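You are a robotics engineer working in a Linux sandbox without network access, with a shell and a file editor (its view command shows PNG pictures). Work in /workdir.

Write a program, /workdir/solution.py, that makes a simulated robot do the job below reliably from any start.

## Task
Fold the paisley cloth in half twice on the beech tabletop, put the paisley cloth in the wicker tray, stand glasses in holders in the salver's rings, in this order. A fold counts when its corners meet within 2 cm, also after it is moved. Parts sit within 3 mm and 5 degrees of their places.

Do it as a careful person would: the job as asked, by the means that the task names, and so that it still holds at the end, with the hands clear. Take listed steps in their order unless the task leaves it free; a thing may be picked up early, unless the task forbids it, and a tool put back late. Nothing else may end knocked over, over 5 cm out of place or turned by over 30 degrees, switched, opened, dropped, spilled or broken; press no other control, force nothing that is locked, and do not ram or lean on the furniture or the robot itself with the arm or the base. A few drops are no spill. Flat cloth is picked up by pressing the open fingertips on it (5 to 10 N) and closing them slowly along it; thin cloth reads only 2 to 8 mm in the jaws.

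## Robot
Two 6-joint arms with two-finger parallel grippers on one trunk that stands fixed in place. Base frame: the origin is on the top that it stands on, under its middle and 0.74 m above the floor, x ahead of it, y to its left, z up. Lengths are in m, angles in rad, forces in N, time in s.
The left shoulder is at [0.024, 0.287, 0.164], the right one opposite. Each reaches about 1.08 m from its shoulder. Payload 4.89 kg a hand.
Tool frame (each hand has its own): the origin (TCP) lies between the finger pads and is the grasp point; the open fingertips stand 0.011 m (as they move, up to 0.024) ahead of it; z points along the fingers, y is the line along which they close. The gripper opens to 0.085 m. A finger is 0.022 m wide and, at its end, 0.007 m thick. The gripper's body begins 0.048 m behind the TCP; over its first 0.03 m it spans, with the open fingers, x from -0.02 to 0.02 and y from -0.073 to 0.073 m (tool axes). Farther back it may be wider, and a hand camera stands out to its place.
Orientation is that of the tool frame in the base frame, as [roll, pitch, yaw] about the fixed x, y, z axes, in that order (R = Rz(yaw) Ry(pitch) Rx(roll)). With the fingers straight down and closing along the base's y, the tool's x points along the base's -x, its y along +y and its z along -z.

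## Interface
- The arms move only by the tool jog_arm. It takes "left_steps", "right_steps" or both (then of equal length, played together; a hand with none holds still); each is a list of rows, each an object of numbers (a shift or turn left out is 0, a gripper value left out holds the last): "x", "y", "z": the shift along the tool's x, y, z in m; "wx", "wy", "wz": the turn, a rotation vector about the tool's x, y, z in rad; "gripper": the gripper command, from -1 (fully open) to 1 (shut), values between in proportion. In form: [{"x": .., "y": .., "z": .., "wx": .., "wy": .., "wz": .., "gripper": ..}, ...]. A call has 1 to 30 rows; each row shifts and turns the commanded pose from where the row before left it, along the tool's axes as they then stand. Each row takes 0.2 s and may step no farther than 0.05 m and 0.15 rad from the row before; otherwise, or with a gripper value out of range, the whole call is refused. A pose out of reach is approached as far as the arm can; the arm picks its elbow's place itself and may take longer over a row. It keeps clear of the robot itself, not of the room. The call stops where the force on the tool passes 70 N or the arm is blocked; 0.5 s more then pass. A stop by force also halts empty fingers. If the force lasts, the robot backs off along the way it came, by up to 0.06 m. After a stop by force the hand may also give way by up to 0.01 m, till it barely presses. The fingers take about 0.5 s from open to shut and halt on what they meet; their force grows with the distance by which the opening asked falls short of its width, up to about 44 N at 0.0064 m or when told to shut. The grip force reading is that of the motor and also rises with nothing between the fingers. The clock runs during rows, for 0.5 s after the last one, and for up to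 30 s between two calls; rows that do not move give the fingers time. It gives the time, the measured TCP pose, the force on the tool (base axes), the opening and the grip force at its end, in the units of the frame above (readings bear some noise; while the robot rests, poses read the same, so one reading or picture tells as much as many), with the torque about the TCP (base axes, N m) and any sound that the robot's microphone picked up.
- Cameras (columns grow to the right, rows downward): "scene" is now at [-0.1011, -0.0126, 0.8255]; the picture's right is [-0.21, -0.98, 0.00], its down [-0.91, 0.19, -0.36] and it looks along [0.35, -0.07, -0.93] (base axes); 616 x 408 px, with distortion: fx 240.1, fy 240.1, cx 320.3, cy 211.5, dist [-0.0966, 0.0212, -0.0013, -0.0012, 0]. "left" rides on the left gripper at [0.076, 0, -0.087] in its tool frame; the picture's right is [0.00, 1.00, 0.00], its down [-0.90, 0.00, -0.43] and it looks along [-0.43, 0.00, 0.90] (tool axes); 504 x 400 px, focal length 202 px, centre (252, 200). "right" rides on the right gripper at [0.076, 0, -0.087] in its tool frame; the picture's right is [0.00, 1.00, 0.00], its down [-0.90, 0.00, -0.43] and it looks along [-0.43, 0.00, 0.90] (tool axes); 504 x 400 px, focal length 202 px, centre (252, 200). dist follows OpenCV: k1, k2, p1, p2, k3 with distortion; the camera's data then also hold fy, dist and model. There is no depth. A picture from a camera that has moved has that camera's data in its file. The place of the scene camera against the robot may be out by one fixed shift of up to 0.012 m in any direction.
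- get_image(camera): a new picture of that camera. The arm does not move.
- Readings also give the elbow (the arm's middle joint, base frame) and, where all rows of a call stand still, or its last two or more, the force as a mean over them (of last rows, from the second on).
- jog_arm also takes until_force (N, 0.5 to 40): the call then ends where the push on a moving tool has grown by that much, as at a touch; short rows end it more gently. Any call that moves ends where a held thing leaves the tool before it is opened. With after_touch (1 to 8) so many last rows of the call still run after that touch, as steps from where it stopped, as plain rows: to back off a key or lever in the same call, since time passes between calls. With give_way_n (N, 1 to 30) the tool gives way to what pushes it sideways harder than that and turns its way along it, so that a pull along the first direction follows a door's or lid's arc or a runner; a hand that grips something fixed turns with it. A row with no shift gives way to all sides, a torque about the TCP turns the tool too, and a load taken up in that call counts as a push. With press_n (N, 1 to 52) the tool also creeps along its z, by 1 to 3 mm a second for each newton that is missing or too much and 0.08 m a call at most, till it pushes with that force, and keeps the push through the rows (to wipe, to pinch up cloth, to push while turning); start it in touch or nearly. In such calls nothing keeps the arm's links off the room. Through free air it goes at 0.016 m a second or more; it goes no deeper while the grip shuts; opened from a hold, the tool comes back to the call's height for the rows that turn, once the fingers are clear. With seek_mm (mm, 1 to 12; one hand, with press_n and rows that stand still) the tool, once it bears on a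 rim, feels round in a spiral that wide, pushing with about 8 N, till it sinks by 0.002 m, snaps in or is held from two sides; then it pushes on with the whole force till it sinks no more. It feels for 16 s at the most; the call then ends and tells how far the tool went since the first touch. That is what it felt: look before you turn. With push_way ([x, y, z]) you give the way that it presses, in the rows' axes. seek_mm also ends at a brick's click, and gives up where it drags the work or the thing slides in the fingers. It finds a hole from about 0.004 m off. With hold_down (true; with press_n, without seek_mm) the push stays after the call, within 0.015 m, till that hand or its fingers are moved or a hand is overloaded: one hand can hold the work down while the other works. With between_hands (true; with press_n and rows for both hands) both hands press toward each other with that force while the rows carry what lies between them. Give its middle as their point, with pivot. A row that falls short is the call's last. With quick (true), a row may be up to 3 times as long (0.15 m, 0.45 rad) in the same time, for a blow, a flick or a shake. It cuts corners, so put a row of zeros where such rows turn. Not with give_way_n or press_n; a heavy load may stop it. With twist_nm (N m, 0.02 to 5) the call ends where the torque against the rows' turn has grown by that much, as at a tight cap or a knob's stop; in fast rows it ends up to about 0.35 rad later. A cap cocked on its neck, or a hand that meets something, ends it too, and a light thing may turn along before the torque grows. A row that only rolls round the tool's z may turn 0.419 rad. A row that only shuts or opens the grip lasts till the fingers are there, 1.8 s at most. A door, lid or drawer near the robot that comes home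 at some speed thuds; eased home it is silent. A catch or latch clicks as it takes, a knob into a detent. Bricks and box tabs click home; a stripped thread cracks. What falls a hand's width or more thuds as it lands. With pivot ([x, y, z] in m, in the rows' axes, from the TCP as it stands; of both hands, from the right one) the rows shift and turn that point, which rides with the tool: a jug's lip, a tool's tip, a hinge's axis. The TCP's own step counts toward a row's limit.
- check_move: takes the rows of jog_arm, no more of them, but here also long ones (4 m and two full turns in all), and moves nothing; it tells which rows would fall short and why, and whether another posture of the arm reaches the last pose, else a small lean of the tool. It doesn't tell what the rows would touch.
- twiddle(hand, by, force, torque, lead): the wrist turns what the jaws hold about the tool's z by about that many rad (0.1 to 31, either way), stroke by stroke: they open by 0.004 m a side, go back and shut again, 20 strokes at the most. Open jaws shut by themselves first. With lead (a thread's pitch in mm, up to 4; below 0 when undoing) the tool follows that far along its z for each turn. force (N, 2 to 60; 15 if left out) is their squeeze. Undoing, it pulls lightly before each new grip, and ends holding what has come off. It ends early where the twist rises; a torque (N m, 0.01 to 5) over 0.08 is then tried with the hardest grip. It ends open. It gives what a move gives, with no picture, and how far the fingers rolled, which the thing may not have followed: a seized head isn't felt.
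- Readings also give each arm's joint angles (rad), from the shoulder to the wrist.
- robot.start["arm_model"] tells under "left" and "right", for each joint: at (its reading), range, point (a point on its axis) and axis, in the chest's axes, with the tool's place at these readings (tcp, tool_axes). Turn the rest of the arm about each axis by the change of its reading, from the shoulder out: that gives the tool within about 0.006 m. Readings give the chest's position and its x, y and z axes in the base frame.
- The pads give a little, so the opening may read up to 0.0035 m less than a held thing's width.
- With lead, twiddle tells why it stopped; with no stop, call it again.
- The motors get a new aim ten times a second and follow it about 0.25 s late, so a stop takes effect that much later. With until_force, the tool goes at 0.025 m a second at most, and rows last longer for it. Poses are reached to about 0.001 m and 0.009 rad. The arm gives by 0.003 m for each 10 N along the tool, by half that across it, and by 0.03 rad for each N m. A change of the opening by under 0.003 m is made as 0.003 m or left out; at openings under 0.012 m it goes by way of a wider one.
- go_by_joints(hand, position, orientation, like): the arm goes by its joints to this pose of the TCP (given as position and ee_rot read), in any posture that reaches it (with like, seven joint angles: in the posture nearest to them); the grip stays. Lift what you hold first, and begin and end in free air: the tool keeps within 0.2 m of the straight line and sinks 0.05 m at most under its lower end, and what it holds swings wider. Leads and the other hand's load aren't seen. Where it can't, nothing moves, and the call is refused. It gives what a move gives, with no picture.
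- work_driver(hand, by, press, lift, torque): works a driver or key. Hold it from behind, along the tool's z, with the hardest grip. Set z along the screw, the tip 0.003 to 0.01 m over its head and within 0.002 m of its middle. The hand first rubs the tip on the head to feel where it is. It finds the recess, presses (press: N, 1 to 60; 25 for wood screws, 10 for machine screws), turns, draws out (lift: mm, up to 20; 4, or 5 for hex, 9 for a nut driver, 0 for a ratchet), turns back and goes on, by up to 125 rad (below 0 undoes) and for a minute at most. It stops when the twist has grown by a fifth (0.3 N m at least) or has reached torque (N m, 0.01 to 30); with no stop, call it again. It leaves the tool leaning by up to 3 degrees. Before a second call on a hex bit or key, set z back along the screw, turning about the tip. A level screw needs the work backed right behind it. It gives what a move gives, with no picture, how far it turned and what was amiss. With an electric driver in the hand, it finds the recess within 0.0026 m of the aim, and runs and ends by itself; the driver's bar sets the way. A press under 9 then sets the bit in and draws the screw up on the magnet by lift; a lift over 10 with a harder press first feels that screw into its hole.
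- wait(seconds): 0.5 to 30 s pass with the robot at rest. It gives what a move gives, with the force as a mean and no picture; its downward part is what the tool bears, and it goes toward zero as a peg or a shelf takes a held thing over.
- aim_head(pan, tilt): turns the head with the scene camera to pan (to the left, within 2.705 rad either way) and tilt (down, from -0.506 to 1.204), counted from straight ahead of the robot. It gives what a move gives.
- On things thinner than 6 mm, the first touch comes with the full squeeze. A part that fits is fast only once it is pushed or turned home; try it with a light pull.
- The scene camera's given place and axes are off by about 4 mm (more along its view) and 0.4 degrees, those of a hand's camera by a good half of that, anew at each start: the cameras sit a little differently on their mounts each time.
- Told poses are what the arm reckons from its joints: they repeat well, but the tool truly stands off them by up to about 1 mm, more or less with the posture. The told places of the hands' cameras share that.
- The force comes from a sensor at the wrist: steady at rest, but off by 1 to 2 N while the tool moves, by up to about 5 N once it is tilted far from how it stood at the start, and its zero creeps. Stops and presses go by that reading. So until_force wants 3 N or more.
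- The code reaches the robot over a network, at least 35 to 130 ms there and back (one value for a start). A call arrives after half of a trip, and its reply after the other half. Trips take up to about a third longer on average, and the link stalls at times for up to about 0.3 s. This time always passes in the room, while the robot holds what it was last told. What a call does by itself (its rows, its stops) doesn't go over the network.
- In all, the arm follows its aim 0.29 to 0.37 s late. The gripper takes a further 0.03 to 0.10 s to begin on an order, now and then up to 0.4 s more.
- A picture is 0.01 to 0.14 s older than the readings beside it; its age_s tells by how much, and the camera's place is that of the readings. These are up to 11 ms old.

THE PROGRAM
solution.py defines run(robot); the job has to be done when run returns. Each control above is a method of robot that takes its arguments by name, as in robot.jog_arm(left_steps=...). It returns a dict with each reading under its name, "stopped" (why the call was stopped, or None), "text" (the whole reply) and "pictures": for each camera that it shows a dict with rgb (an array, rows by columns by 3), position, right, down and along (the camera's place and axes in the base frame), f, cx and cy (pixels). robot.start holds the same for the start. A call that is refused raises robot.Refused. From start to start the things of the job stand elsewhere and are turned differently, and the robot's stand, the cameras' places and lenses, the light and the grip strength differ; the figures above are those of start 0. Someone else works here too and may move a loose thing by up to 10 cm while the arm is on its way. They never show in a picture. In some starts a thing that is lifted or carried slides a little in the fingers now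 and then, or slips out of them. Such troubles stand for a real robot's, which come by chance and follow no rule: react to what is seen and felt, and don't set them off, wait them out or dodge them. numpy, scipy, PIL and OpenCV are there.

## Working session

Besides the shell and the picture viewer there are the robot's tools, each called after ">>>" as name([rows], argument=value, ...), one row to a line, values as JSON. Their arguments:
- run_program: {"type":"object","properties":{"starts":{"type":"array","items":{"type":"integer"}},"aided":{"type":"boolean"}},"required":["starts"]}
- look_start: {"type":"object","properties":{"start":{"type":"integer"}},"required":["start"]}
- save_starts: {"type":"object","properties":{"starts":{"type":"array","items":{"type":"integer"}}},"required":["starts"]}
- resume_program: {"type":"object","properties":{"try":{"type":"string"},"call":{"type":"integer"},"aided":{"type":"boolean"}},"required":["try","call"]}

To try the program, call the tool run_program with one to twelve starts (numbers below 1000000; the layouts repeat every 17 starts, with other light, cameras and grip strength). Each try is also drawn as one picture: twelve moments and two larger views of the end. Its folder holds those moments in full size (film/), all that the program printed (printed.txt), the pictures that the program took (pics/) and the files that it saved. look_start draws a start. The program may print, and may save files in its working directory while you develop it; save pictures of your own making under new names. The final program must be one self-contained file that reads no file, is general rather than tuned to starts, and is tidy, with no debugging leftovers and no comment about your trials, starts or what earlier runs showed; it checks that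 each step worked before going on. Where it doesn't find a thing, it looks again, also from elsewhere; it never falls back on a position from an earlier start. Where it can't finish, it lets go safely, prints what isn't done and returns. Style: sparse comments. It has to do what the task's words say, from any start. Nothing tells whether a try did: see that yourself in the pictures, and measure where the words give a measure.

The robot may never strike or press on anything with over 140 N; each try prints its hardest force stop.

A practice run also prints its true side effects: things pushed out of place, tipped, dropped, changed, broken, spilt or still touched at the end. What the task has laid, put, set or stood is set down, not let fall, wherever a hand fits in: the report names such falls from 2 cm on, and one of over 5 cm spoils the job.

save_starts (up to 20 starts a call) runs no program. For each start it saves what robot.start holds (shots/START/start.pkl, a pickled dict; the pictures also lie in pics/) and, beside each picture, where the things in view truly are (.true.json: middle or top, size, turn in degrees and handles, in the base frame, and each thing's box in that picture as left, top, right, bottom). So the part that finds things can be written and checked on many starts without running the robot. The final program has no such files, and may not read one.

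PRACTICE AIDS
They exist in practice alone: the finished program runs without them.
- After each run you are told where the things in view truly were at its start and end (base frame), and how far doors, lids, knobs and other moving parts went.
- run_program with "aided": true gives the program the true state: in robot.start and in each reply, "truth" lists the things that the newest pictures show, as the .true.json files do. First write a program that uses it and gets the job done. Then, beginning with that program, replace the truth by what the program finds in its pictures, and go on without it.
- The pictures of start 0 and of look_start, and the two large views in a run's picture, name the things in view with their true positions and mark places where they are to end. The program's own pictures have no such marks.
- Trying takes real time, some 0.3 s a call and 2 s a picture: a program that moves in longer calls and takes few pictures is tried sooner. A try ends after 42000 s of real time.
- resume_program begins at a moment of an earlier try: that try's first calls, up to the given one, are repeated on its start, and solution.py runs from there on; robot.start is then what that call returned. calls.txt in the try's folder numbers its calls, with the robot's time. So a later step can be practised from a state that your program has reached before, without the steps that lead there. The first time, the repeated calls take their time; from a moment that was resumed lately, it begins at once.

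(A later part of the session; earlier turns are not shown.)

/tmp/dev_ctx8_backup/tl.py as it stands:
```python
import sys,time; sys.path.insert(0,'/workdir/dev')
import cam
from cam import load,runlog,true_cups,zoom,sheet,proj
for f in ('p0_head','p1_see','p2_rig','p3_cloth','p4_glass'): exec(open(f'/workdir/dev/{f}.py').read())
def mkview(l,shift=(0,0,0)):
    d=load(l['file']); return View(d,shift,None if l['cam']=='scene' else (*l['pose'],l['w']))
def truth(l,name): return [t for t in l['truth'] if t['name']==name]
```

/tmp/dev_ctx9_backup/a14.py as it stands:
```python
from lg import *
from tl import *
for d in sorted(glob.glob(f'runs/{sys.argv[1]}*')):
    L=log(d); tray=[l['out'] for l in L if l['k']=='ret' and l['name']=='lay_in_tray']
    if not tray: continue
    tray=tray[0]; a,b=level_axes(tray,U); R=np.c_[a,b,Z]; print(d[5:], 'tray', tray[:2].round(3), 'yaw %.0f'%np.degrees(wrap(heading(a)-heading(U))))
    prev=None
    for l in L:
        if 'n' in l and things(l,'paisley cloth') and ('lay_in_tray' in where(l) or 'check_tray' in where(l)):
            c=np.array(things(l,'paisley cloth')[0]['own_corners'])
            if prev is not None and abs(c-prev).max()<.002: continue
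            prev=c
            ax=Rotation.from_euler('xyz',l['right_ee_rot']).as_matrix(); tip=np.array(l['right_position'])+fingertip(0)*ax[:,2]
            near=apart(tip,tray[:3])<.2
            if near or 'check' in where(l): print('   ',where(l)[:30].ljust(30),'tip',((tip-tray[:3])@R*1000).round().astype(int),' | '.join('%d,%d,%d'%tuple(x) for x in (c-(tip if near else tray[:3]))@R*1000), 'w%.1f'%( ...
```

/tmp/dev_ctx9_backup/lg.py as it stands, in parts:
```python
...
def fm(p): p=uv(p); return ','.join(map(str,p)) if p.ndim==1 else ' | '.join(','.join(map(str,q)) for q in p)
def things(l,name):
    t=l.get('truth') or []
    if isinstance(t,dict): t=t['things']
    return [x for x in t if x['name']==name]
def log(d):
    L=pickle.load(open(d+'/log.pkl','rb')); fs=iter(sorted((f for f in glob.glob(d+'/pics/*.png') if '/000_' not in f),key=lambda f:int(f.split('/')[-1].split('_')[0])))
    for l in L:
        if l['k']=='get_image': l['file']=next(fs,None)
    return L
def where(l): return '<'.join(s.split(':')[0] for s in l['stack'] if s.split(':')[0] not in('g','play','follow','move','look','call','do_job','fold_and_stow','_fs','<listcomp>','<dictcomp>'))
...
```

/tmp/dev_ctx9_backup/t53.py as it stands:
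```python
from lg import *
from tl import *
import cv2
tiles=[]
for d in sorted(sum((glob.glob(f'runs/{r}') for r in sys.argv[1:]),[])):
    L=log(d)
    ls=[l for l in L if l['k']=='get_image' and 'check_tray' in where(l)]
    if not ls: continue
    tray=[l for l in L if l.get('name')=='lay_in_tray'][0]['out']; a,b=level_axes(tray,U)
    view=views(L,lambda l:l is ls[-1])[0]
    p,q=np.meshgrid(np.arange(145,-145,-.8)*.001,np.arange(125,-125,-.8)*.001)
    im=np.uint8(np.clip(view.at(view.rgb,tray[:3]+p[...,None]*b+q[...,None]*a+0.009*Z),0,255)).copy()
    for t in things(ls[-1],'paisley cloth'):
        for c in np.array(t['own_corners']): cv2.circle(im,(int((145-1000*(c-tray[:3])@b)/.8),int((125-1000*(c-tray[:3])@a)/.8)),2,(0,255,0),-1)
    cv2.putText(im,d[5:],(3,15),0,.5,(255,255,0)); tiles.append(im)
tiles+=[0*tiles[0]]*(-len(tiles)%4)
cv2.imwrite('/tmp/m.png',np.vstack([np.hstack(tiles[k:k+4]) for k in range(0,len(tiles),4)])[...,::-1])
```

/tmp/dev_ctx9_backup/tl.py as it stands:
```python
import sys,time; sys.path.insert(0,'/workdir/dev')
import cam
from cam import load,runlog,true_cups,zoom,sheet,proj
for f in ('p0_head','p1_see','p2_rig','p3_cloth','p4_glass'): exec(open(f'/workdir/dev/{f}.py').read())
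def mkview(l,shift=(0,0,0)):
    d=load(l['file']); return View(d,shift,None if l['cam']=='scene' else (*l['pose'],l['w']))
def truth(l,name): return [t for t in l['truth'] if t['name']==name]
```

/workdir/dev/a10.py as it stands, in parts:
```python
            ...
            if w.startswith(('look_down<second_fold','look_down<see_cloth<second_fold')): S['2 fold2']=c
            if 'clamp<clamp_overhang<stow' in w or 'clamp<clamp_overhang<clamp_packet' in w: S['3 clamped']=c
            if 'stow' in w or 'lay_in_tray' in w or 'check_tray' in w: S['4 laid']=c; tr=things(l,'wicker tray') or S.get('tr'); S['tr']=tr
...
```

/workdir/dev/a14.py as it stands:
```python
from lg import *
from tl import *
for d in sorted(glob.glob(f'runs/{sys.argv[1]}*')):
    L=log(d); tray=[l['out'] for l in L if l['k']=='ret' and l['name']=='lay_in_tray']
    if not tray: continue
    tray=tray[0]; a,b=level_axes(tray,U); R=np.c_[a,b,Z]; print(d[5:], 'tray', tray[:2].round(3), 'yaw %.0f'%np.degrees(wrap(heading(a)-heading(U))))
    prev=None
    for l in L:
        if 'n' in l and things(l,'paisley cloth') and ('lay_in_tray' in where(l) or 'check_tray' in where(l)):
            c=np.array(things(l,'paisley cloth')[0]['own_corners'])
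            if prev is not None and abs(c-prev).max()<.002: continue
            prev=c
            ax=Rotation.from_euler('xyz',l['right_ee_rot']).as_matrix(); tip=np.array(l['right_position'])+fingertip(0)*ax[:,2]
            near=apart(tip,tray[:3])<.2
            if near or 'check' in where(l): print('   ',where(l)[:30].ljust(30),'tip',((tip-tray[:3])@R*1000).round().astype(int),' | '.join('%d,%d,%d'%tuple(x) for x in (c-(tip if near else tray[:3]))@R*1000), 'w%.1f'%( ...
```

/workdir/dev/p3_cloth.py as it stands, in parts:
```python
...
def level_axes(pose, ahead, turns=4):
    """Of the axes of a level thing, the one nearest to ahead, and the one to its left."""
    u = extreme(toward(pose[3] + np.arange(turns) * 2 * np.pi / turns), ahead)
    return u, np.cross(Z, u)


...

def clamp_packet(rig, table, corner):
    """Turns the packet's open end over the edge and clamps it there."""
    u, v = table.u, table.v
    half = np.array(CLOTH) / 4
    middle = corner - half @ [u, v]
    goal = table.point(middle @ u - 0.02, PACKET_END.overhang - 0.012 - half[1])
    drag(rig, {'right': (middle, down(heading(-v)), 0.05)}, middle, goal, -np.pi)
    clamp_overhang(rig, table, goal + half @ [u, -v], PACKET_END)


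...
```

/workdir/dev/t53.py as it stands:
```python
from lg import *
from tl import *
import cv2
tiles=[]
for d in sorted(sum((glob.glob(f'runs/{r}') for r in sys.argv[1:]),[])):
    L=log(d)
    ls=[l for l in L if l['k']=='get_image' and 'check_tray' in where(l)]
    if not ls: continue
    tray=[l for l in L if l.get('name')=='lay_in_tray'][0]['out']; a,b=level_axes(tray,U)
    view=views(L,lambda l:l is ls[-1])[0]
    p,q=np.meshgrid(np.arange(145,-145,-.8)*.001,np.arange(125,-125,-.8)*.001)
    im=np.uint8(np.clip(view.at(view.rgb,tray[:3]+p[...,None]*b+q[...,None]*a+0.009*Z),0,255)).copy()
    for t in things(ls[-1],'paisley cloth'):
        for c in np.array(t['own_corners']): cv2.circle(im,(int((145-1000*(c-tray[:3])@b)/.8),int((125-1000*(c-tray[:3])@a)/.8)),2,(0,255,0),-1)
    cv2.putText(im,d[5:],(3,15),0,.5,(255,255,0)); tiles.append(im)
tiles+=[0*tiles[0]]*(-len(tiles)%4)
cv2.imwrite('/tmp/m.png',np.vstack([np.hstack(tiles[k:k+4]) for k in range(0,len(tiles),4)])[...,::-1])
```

```bash
cd /workdir/dev; python3 a10.py 026; cat a6.py; python3 a6.py 026 306 307 308 310 311 312 314 315 316 317 318 319 2>&1 | cut -c1-220 | tail -50; python3 - <<'E'
from lg import *
for d in sorted(glob.glob('runs/026*')): print(d[-3:],[bool(l['out']) for l in log(d) if l.get('name')=='corner_droops'],end='; ')
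E
python3 t53.py '026*'
```

```text
1 fold1 12
    c0-c1 mean [1.  1.8 8.2] sd [2.6 1.2 2.3] -2,2 -1,4 3,0 1,3 1,0 -3,1 2,2 -1,2 1,1 0,3 5,1 6,2
    c3-c2 mean [-5.6 -5.1 11.3] sd [3.7 1.7 0.9] -10,-4 -6,-6 -2,-6 -12,-2 -4,-6 1,-8 -8,-2 -6,-6 -2,-6 -10,-4 -3,-6 -5,-5
2 fold2 12
    c0-c1 mean [ 2.8  2.2 -4.6] sd [1.9 1.  2.4] 2,4 1,2 4,2 2,2 2,2 1,3 4,1 0,1 2,4 4,1 5,2 7,3
    c3-c2 mean [-3.  -4.9  2.1] sd [3.2 1.6 0.3] -7,-4 -3,-6 -1,-6 -8,-3 -4,-5 4,-8 -5,-2 -2,-6 -1,-6 -6,-5 0,-4 -3,-4
    c1-c2 mean [-2.3  3.6  6.7] sd [1.6 2.1 2.7] -4,4 -1,6 -1,5 -2,4 -2,2 1,1 -4,4 -1,5 -5,4 -4,-1 -3,7 -2,2
    worst pair [13, 14, 13, 12, 10, 12, 8, 13, 13, 13, 14, 12]
3 clamped 12
    c0-c1 mean [-2.9 -3.6 -6.5] sd [2.1 0.9 3.1] -1,-5 -1,-3 -4,-2 -2,-4 -3,-3 -2,-5 -4,-3 0,-3 -1,-3 -6,-4 -4,-4 -7,-4
    c3-c2 mean [1.  5.3 2.5] sd [3.3 1.1 1.9] 6,6 0,6 -2,5 6,5 1,6 -4,6 3,3 1,7 -2,6 5,6 -3,4 1,4
    c1-c2 mean [-0.2 -1.3 11.3] sd [1.7 2.8 3.4] 0,0 -2,-5 -3,-4 0,0 -1,-1 0,0 1,-1 -1,-3 1,-2 4,6 -1,-5 -1,-1
    worst pair [15, 14, 12, 15, 11, 12, 11, 14, 12, 20, 14, 12]
4 laid 12
    c0-c1 mean [-2.3 -6.  -4. ] sd [2.  1.5 1.8] 0,-8 -1,-5 -4,-5 -1,-4 -3,-6 -1,-8 -3,-6 0,-6 -2,-7 -1,-8 -6,-3 -6,-6
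    c3-c2 mean [-0.3  5.9  1.7] sd [3.8 3.3 0.8] 5,3 1,5 -3,4 6,3 0,4 -6,10 2,2 0,5 -7,13 1,8 -4,10 1,4
    c1-c2 mean [-2.7  4.8  6.5] sd [2.  4.9 1.8] -1,2 -4,1 -5,2 -1,1 -2,3 -4,9 1,6 -4,2 -4,9 -6,18 -1,0 -1,5
    worst pair [10, 10, 10, 10, 8, 13, 9, 9, 15, 21, 13, 10]
['026_start306', '026_start307', '026_start308', '026_start310', '026_start311', '026_start312', '026_start314', '026_start315', '026_start316', '026_start317', '026_start318', '026_start319']
from lg import *
# last calls before each trouble
for d in sys.argv[2:]:
    L=log(f'runs/{sys.argv[1]}_start{d}'); print('==',d); seen=set()
    for i,l in enumerate(L):
        if l['k']=='trouble':
            J=[m for m in L[:i] if m['k']=='jog_arm' ]
            m=J[-1]
            if m['n'] in seen: continue
            seen.add(m['n'])
            print(' ',l['name'],l['text'][:50],'| call',m['n'],[s for s in m['stack'] if s.split(':')[0] not in('g','call','play')][:4],'L',fm(m['left_position']),'R',fm(m['right_position']),np.round(m['right_ee_rot'],2),'jR',m['right_joint angles'],'F',m['left_force'],m['right_force'])
== 306
  look_again the holder is no longer where it was | call 182 ['follow:693', 'move:709', 'take:1506', 'transfer:1566'] L 129,-237,84 R -610,-289,300 [3.14 0.   0.64] jR [-2.882, -0.384, 0.0, 1.997, 1.613, 1.567, -0.384] F
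  look_again the holder is no longer where it was | call 251 ['follow:693', 'move:709', 'take:1506', 'transfer:1566'] L -75,-202,88 R -611,-289,300 [3.14 0.   0.64] jR [-2.88, -0.38, 0.0, 1.995, 1.614, 1.567, -0.382] F [
== 307
== 308
== 310
== 311
== 312
== 314
== 315
== 316
== 317
  look_again the holder is no longer where it was | call 217 ['follow:693', 'move:709', 'take:1506', 'transfer:1566'] L 84,-225,83 R -611,-289,300 [-3.14 -0.    0.65] jR [-2.876, -0.379, 0.0, 1.991, 1.609, 1.573, -0.386]
== 318
  look_again the holder is no longer where it was | call 234 ['follow:693', 'move:709', 'take:1506', 'transfer:1566'] L 126,-200,88 R -611,-289,300 [-3.14 -0.    0.64] jR [-2.875, -0.379, 0.0, 1.991, 1.613, 1.574, -0.377
== 319
306 [False]; 307 [False]; 308 [False]; 310 [False]; 311 [False]; 312 [False]; 314 [False]; 315 [False]; 316 [True, True]; 317 [False]; 318 [True, True]; 319 [False]; 
```

View /tmp/m.png

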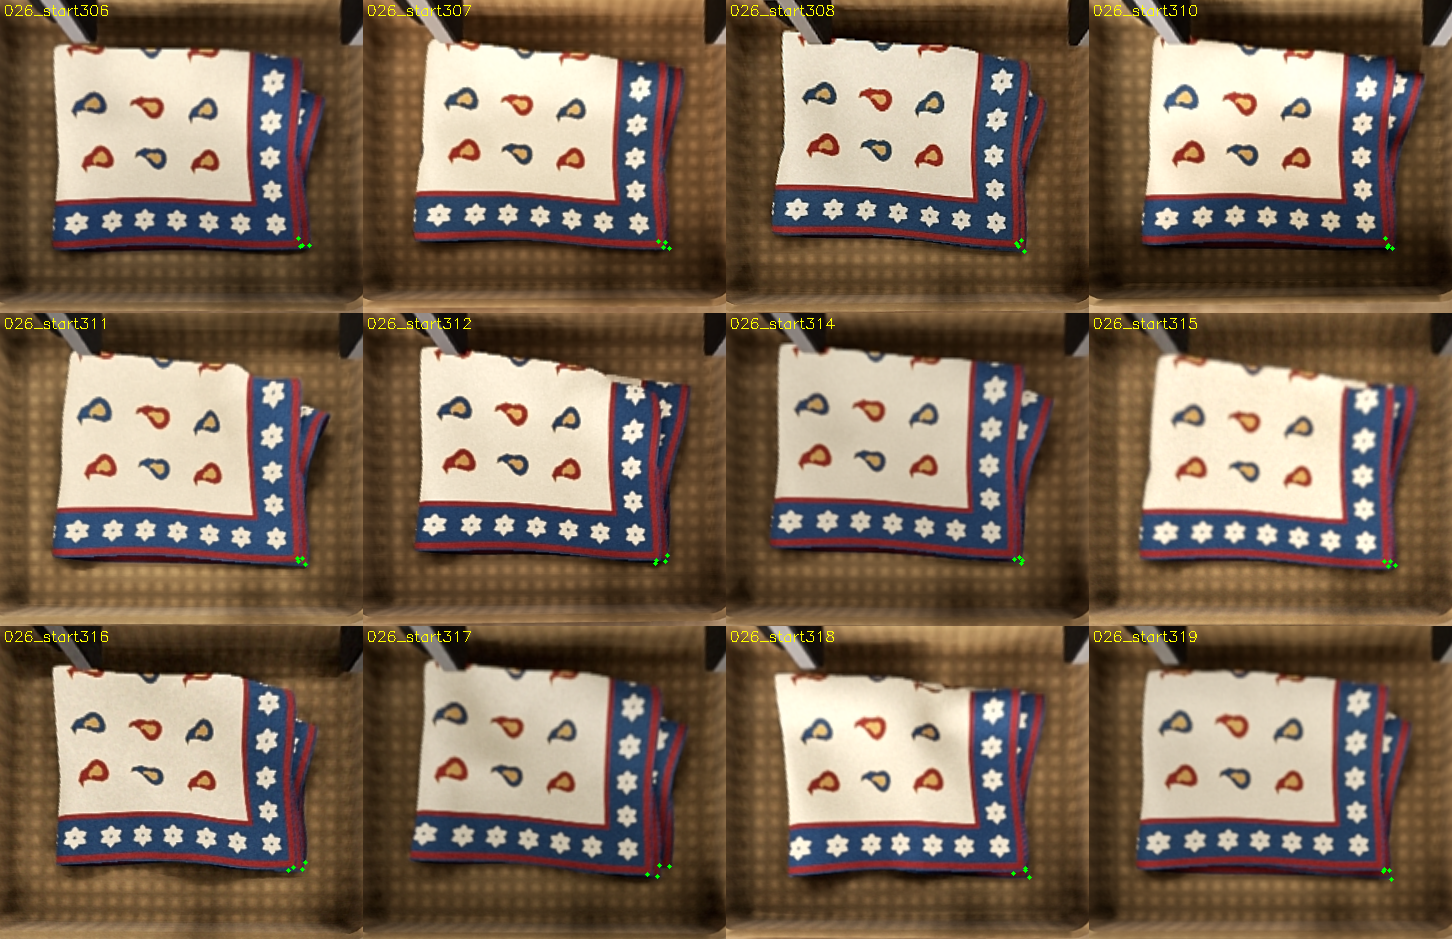

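```bash
cd /workdir/dev; python3 a14.py 026 | grep -A9 -E "start(316|317|318)" | cut -c1-140; python3 - <<'E'
from lg import *
from tl import *
import cv2
T=[]
for d in sorted(glob.glob('runs/026*')):
    L=log(d)
    for l in L:
        if 'n' in l and 'clamp<clamp_overhang<clamp_packet' in where(l) and things(l,'paisley cloth'): m=l
    c=np.array(things(m,'paisley cloth')[0]['own_corners']); A=Rotation.from_euler('xyz',m['right_ee_rot']).as_matrix(); tip=np.array(m['right_position'])+.0245*A[:,2]
    print(d[-3:],'clamped: corners-tip',fm(c-tip),'w %.1f'%(m['right_grip_width']*1000), 'drags',sum(1 for l in L if l.get('name')=='press' and 'clamp_packet' in where(l)))
    if d[-3:] in ('316','317','318','311'):
        for f in [l['file'] for l in L if l['k']=='get_image' and 'clamp_packet' in where(l)][-1:]+[l['file'] for l in L if l['k']=='get_image' and 'corner_droops' in where(l)][:1]:
            im=cv2.imread(f)[60:360,70:430].copy(); cv2.putText(im,d[-3:],(3,15),0,.5,(0,255,255)); T.append(im)
cv2.imwrite('/tmp/m.png',np.vstack([np.hstack(T[0::2]),np.hstack(T[1::2])]))
E
```

```text
026_start316 tray [0.628 0.27 ] yaw 15
    hang_over_tray<lay_in_tray     tip [-18  85 244] -53,-11,4 | -50,-6,8 | -50,-8,-4 | -52,-1,-2 w4.3
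    lay_in_tray                    tip [-19 -70  21] -48,-13,21 | -46,-9,21 | -37,-23,0 | -50,-6,9 w4.3
    lay_in_tray                    tip [-18  86 244] -53,-10,6 | -51,-5,9 | -49,-6,-3 | -52,0,-1 w4.3
    lay_in_tray                    tip [-18 -69  21] -48,-13,21 | -46,-9,21 | -39,-21,2 | -49,-6,10 w4.3
    lay_in_tray                    tip [-17  86 243] -52,-10,6 | -50,-5,8 | -50,-6,-3 | -51,0,-2 w4.3
    lay_in_tray                    tip [-19 -70  21] -48,-12,20 | -46,-8,20 | -42,-19,3 | -50,-5,9 w4.3
    lay_in_tray                    tip [ -19 -100  159] -51,2,-150 | -49,9,-147 | -45,0,-153 | -51,14,-151 w22.3
026_start317 tray [0.593 0.251] yaw 7
    hang_over_tray<lay_in_tray     tip [-19  85 243] -56,-5,-2 | -52,0,6 | -53,-6,-3 | -47,-1,-3 w4.0
    lay_in_tray                    tip [-20 -70  20] -53,-11,12 | -50,-2,18 | -49,-14,8 | -46,-8,8 w4.0
    lay_in_tray                    tip [-20 -99 160] -55,8,-151 | -54,16,-144 | -48,-1,-153 | -46,7,-151 w22.0
026_start318 tray [0.678 0.31 ] yaw 1
    hang_over_tray<lay_in_tray     tip [-19  86 243] -57,-15,2 | -53,-10,7 | -50,-8,-3 | -53,-4,-3 w4.4
    lay_in_tray                    tip [-19 -69  20] -53,-17,22 | -48,-12,23 | -36,-26,9 | -51,-7,10 w4.4
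    lay_in_tray                    tip [-20  85 245] -58,-15,2 | -53,-11,7 | -50,-8,-3 | -52,-3,-3 w4.4
    lay_in_tray                    tip [-20 -70  21] -53,-17,23 | -48,-12,24 | -35,-26,9 | -51,-7,11 w4.4
    lay_in_tray                    tip [-19  86 244] -57,-15,2 | -53,-10,7 | -50,-9,-3 | -52,-4,-3 w4.4
    lay_in_tray                    tip [-20 -70  20] -53,-18,22 | -47,-12,23 | -35,-26,10 | -51,-8,10 w4.4
    lay_in_tray                    tip [ -20 -100  160] -56,2,-152 | -50,5,-147 | -49,5,-152 | -53,15,-153 w22.4
026_start319 tray [0.667 0.295] yaw 1
    hang_over_tray<lay_in_tray     tip [-19  85 245] -61,-8,1 | -54,-2,9 | -42,-23,-2 | -50,-3,-2 w4.0Traceback (most recent call last):
  File "<stdin>", line 2, in <module>
ModuleNotFoundError: No module named 'tl'
```

View /tmp/m.png

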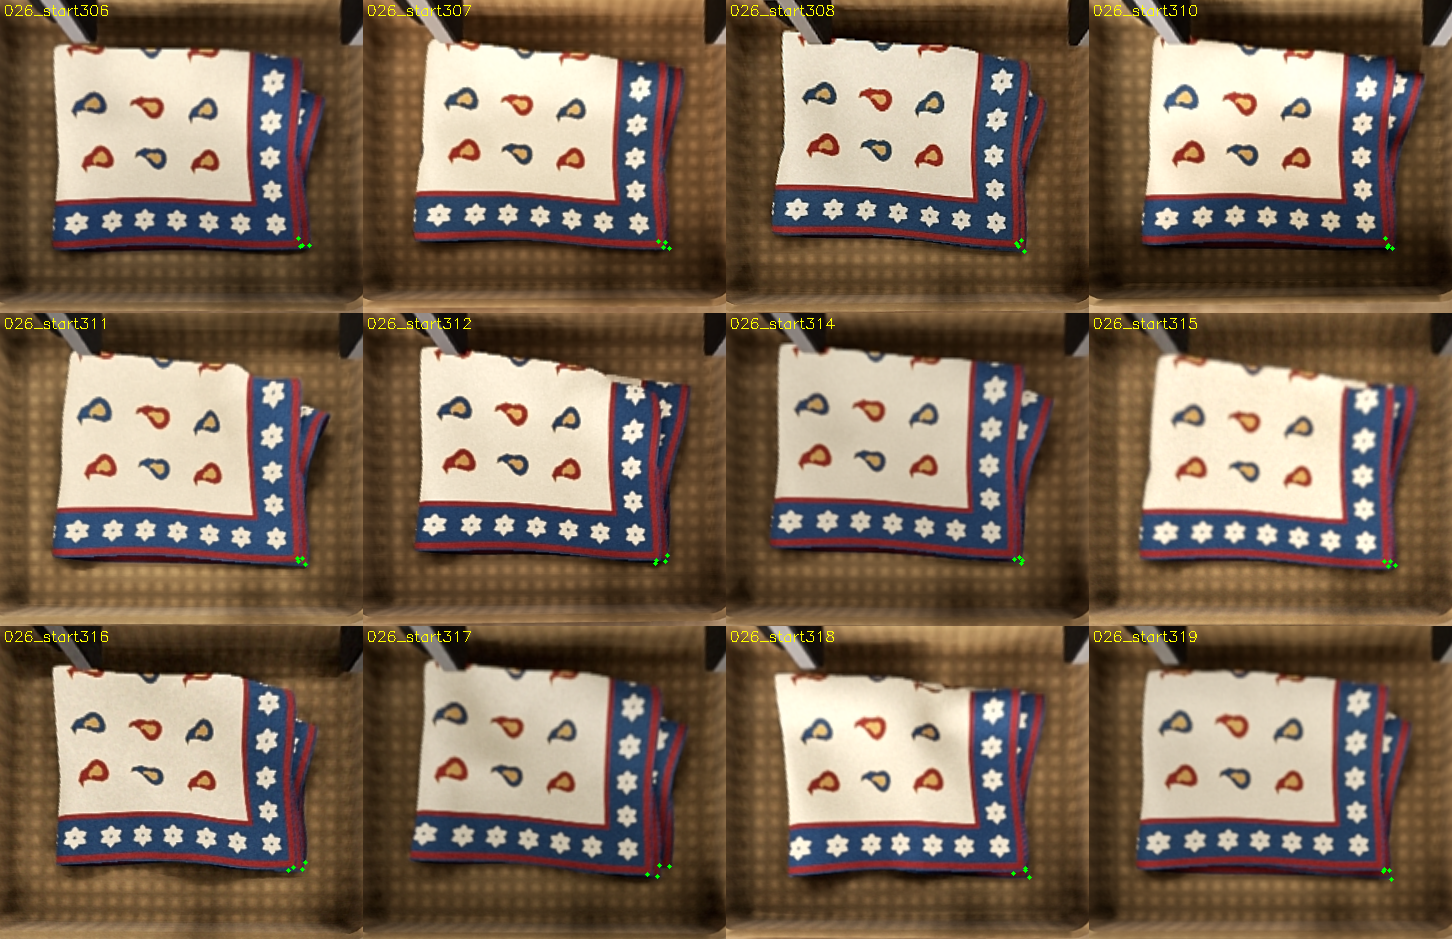

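```bash
cd /workdir/dev; for r in 020 021 022 023 024 025 026; do echo $r $(python3 a10.py $r 2>/dev/null | grep -E "mean" | head -5 | sed -E 's/ sd.*//; s/mean//' | tr -s ' '); done; grep -n "FOLD_SHIFT" x5.py x6.py x4.py /tmp/dev_ctx8_backup/p0_head.py 2>/dev/null | cut -c1-200
cat > a16.py <<'E'
from lg import *
from tl import *
F2=[];TR=[]
for d in sorted(sum((glob.glob(f'runs/{r}_start*') for r in sys.argv[1:]),[])):
    L=log(d); f2=tr=None
    for l in L:
        if 'n' in l and things(l,'paisley cloth'):
            w=where(l); c=np.array(things(l,'paisley cloth')[0]['own_corners'])
            if w.startswith('look_down<see_cloth<second_fold'): f2=c@np.c_[U,V,Z]
            if 'check_tray' in w: tr=c
    a,b=level_axes([l['out'] for l in L if l.get('name')=='lay_in_tray'][0],U); tr=tr@np.c_[-a,-b,Z]
    F2.append(f2)
    if np.linalg.norm(tr[2]-tr[3])<.02: TR.append(tr)
F2=np.array(F2)*1000;TR=np.array(TR)*1000
for nm,C in (('fold2',F2),('tray',TR)): print(nm,'mean rel c2',(C-C[:,2:3]).mean(0).round(1).tolist(),'sd',(C-C.mean(1,keepdims=True)).std(0).round(1).tolist())
def worst(C): return np.linalg.norm(C[:,:,None]-C[:,None],axis=-1).max((1,2))
for s in (0,2,4):
  for lead in (0,1,2,3,4):
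    D=np.array([[0,lead-s,0],[0,lead,0],[0,0,0],[0,s,0]]); a,b=worst(F2+D),worst(TR+D)
    print('shift',s,'lead',lead,'fold2 mean %.1f max %.1f'%(a.mean(),a.max()),'tray mean %.1f top'%b.mean(),np.sort(b)[-3:].round(1))
E
python3 a16.py 024 026
```

```text
020 c0-c1 [0.7 1.7 7.1] c3-c2 [-9.6 -2. 10.6] c0-c1 [ 0.4 3.3 -0.7] c3-c2 [-8. -1.1 2.7] c1-c2 [-6.4 -2.9 5.1]
021 c0-c1 [-2.5 -2. 8.7] c3-c2 [-2.1 -9.4 12.4] c0-c1 [-1.4 8.5 -6.1] c3-c2 [ 1.4 -8.8 1.9] c1-c2 [4.7 1.3 6.5]
022 c0-c1 [ 1.8 3.1 11.4] c3-c2 [-6. -4.8 12.2] c0-c1 [ 3.8 2.3 -3.3] c3-c2 [-2.7 -4.3 2.7] c1-c2 [-7.2 12.8 4.1]
023 c0-c1 [2.4 3.1 8.3] c3-c2 [-6.3 -5.2 12.5] c0-c1 [ 3.7 1.3 -4.5] c3-c2 [-3.2 -4.6 2.1] c1-c2 [-4.2 2.7 7.5]
024 c0-c1 [2. 2.1 8.2] c3-c2 [-5.8 -5.3 12.1] c0-c1 [ 3.2 1.8 -3.4] c3-c2 [-2.4 -5.2 2.1] c1-c2 [-1.4 4.2 5.9]
025 c0-c1 [1.6 1.1 8.6] c3-c2 [-5.6 -5.2 12.2] c0-c1 [ 3.3 2. -2.7] c3-c2 [-2.4 -4.9 1.9] c1-c2 [-2. 3.2 4.8]
026 c0-c1 [1. 1.8 8.2] c3-c2 [-5.6 -5.1 11.3] c0-c1 [ 2.8 2.2 -4.6] c3-c2 [-3. -4.9 2.1] c1-c2 [-2.3 3.6 6.7]
x5.py:30:        trial(rig, k); LOG.append(dict(k='trial', v=k, j=j, tray=tray, inset=STOW_INSET, shift_=FOLD_SHIFT))
x5.py:34:    trial(rig, k); LOG.append(dict(k='trial', v=k, j=6, tray=tray, inset=STOW_INSET, shift_=FOLD_SHIFT))
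x5.py:37:    global IDX, STOW_INSET, FOLD_SHIFT
x5.py:45:    STOW_INSET = .045 if IDX < 6 else .057; FOLD_SHIFT = .005 if IDX % 2 else .009
/tmp/dev_ctx8_backup/p0_head.py:39:FOLD_SHIFT, FOLD_LEAD = 0.006, np.array([-0.002, 0.005])
fold2 mean rel c2 [[1.1, 6.0, 2.3], [-1.8, 3.9, 6.3], [0.0, 0.0, 0.0], [-2.8, -4.9, 2.1]] sd [[1.5, 1.3, 0.9], [1.2, 1.3, 1.7], [1.6, 1.4, 1.0], [2.3, 1.4, 0.8]]
tray mean rel c2 [[6.3, 0.2, 2.6], [3.9, -5.7, 6.2], [0.0, 0.0, 0.0], [1.1, -5.6, 1.7]] sd [[1.8, 1.8, 0.8], [1.7, 2.4, 1.3], [1.9, 2.6, 1.1], [2.7, 2.6, 0.5]]
shift 0 lead 0 fold2 mean 12.7 max 15.4 tray mean 12.3 top [15.1 15.2 21. ]
shift 0 lead 1 fold2 mean 13.5 max 16.3 tray mean 12.3 top [14.5 15.2 20.2]
shift 0 lead 2 fold2 mean 14.4 max 17.2 tray mean 12.5 top [15.  15.2 19.3]
shift 0 lead 3 fold2 mean 15.2 max 18.2 tray mean 12.8 top [15.2 16.  18.5]
shift 0 lead 4 fold2 mean 16.1 max 19.1 tray mean 13.2 top [15.2 17.  17.7]
shift 2 lead 0 fold2 mean 10.1 max 12.8 tray mean 11.4 top [15.  15.1 21. ]
shift 2 lead 1 fold2 mean 10.8 max 13.1 tray mean 11.2 top [14.2 14.5 20.2]
shift 2 lead 2 fold2 mean 11.5 max 14.0 tray mean 11.2 top [13.5 14.  19.3]
shift 2 lead 3 fold2 mean 12.3 max 14.9 tray mean 11.2 top [13.4 13.5 18.5]
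shift 2 lead 4 fold2 mean 13.1 max 15.8 tray mean 11.4 top [13.5 13.6 17.7]
shift 4 lead 0 fold2 mean 8.9 max 12.8 tray mean 11.3 top [15.1 16.3 21. ]
shift 4 lead 1 fold2 mean 9.4 max 12.7 tray mean 10.9 top [14.5 15.5 20.2]
shift 4 lead 2 fold2 mean 10.0 max 12.8 tray mean 10.7 top [14.  14.7 19.3]
shift 4 lead 3 fold2 mean 10.6 max 13.6 tray mean 10.6 top [13.5 14.  18.5]
shift 4 lead 4 fold2 mean 11.4 max 14.5 tray mean 10.6 top [13.1 13.4 17.7]
```

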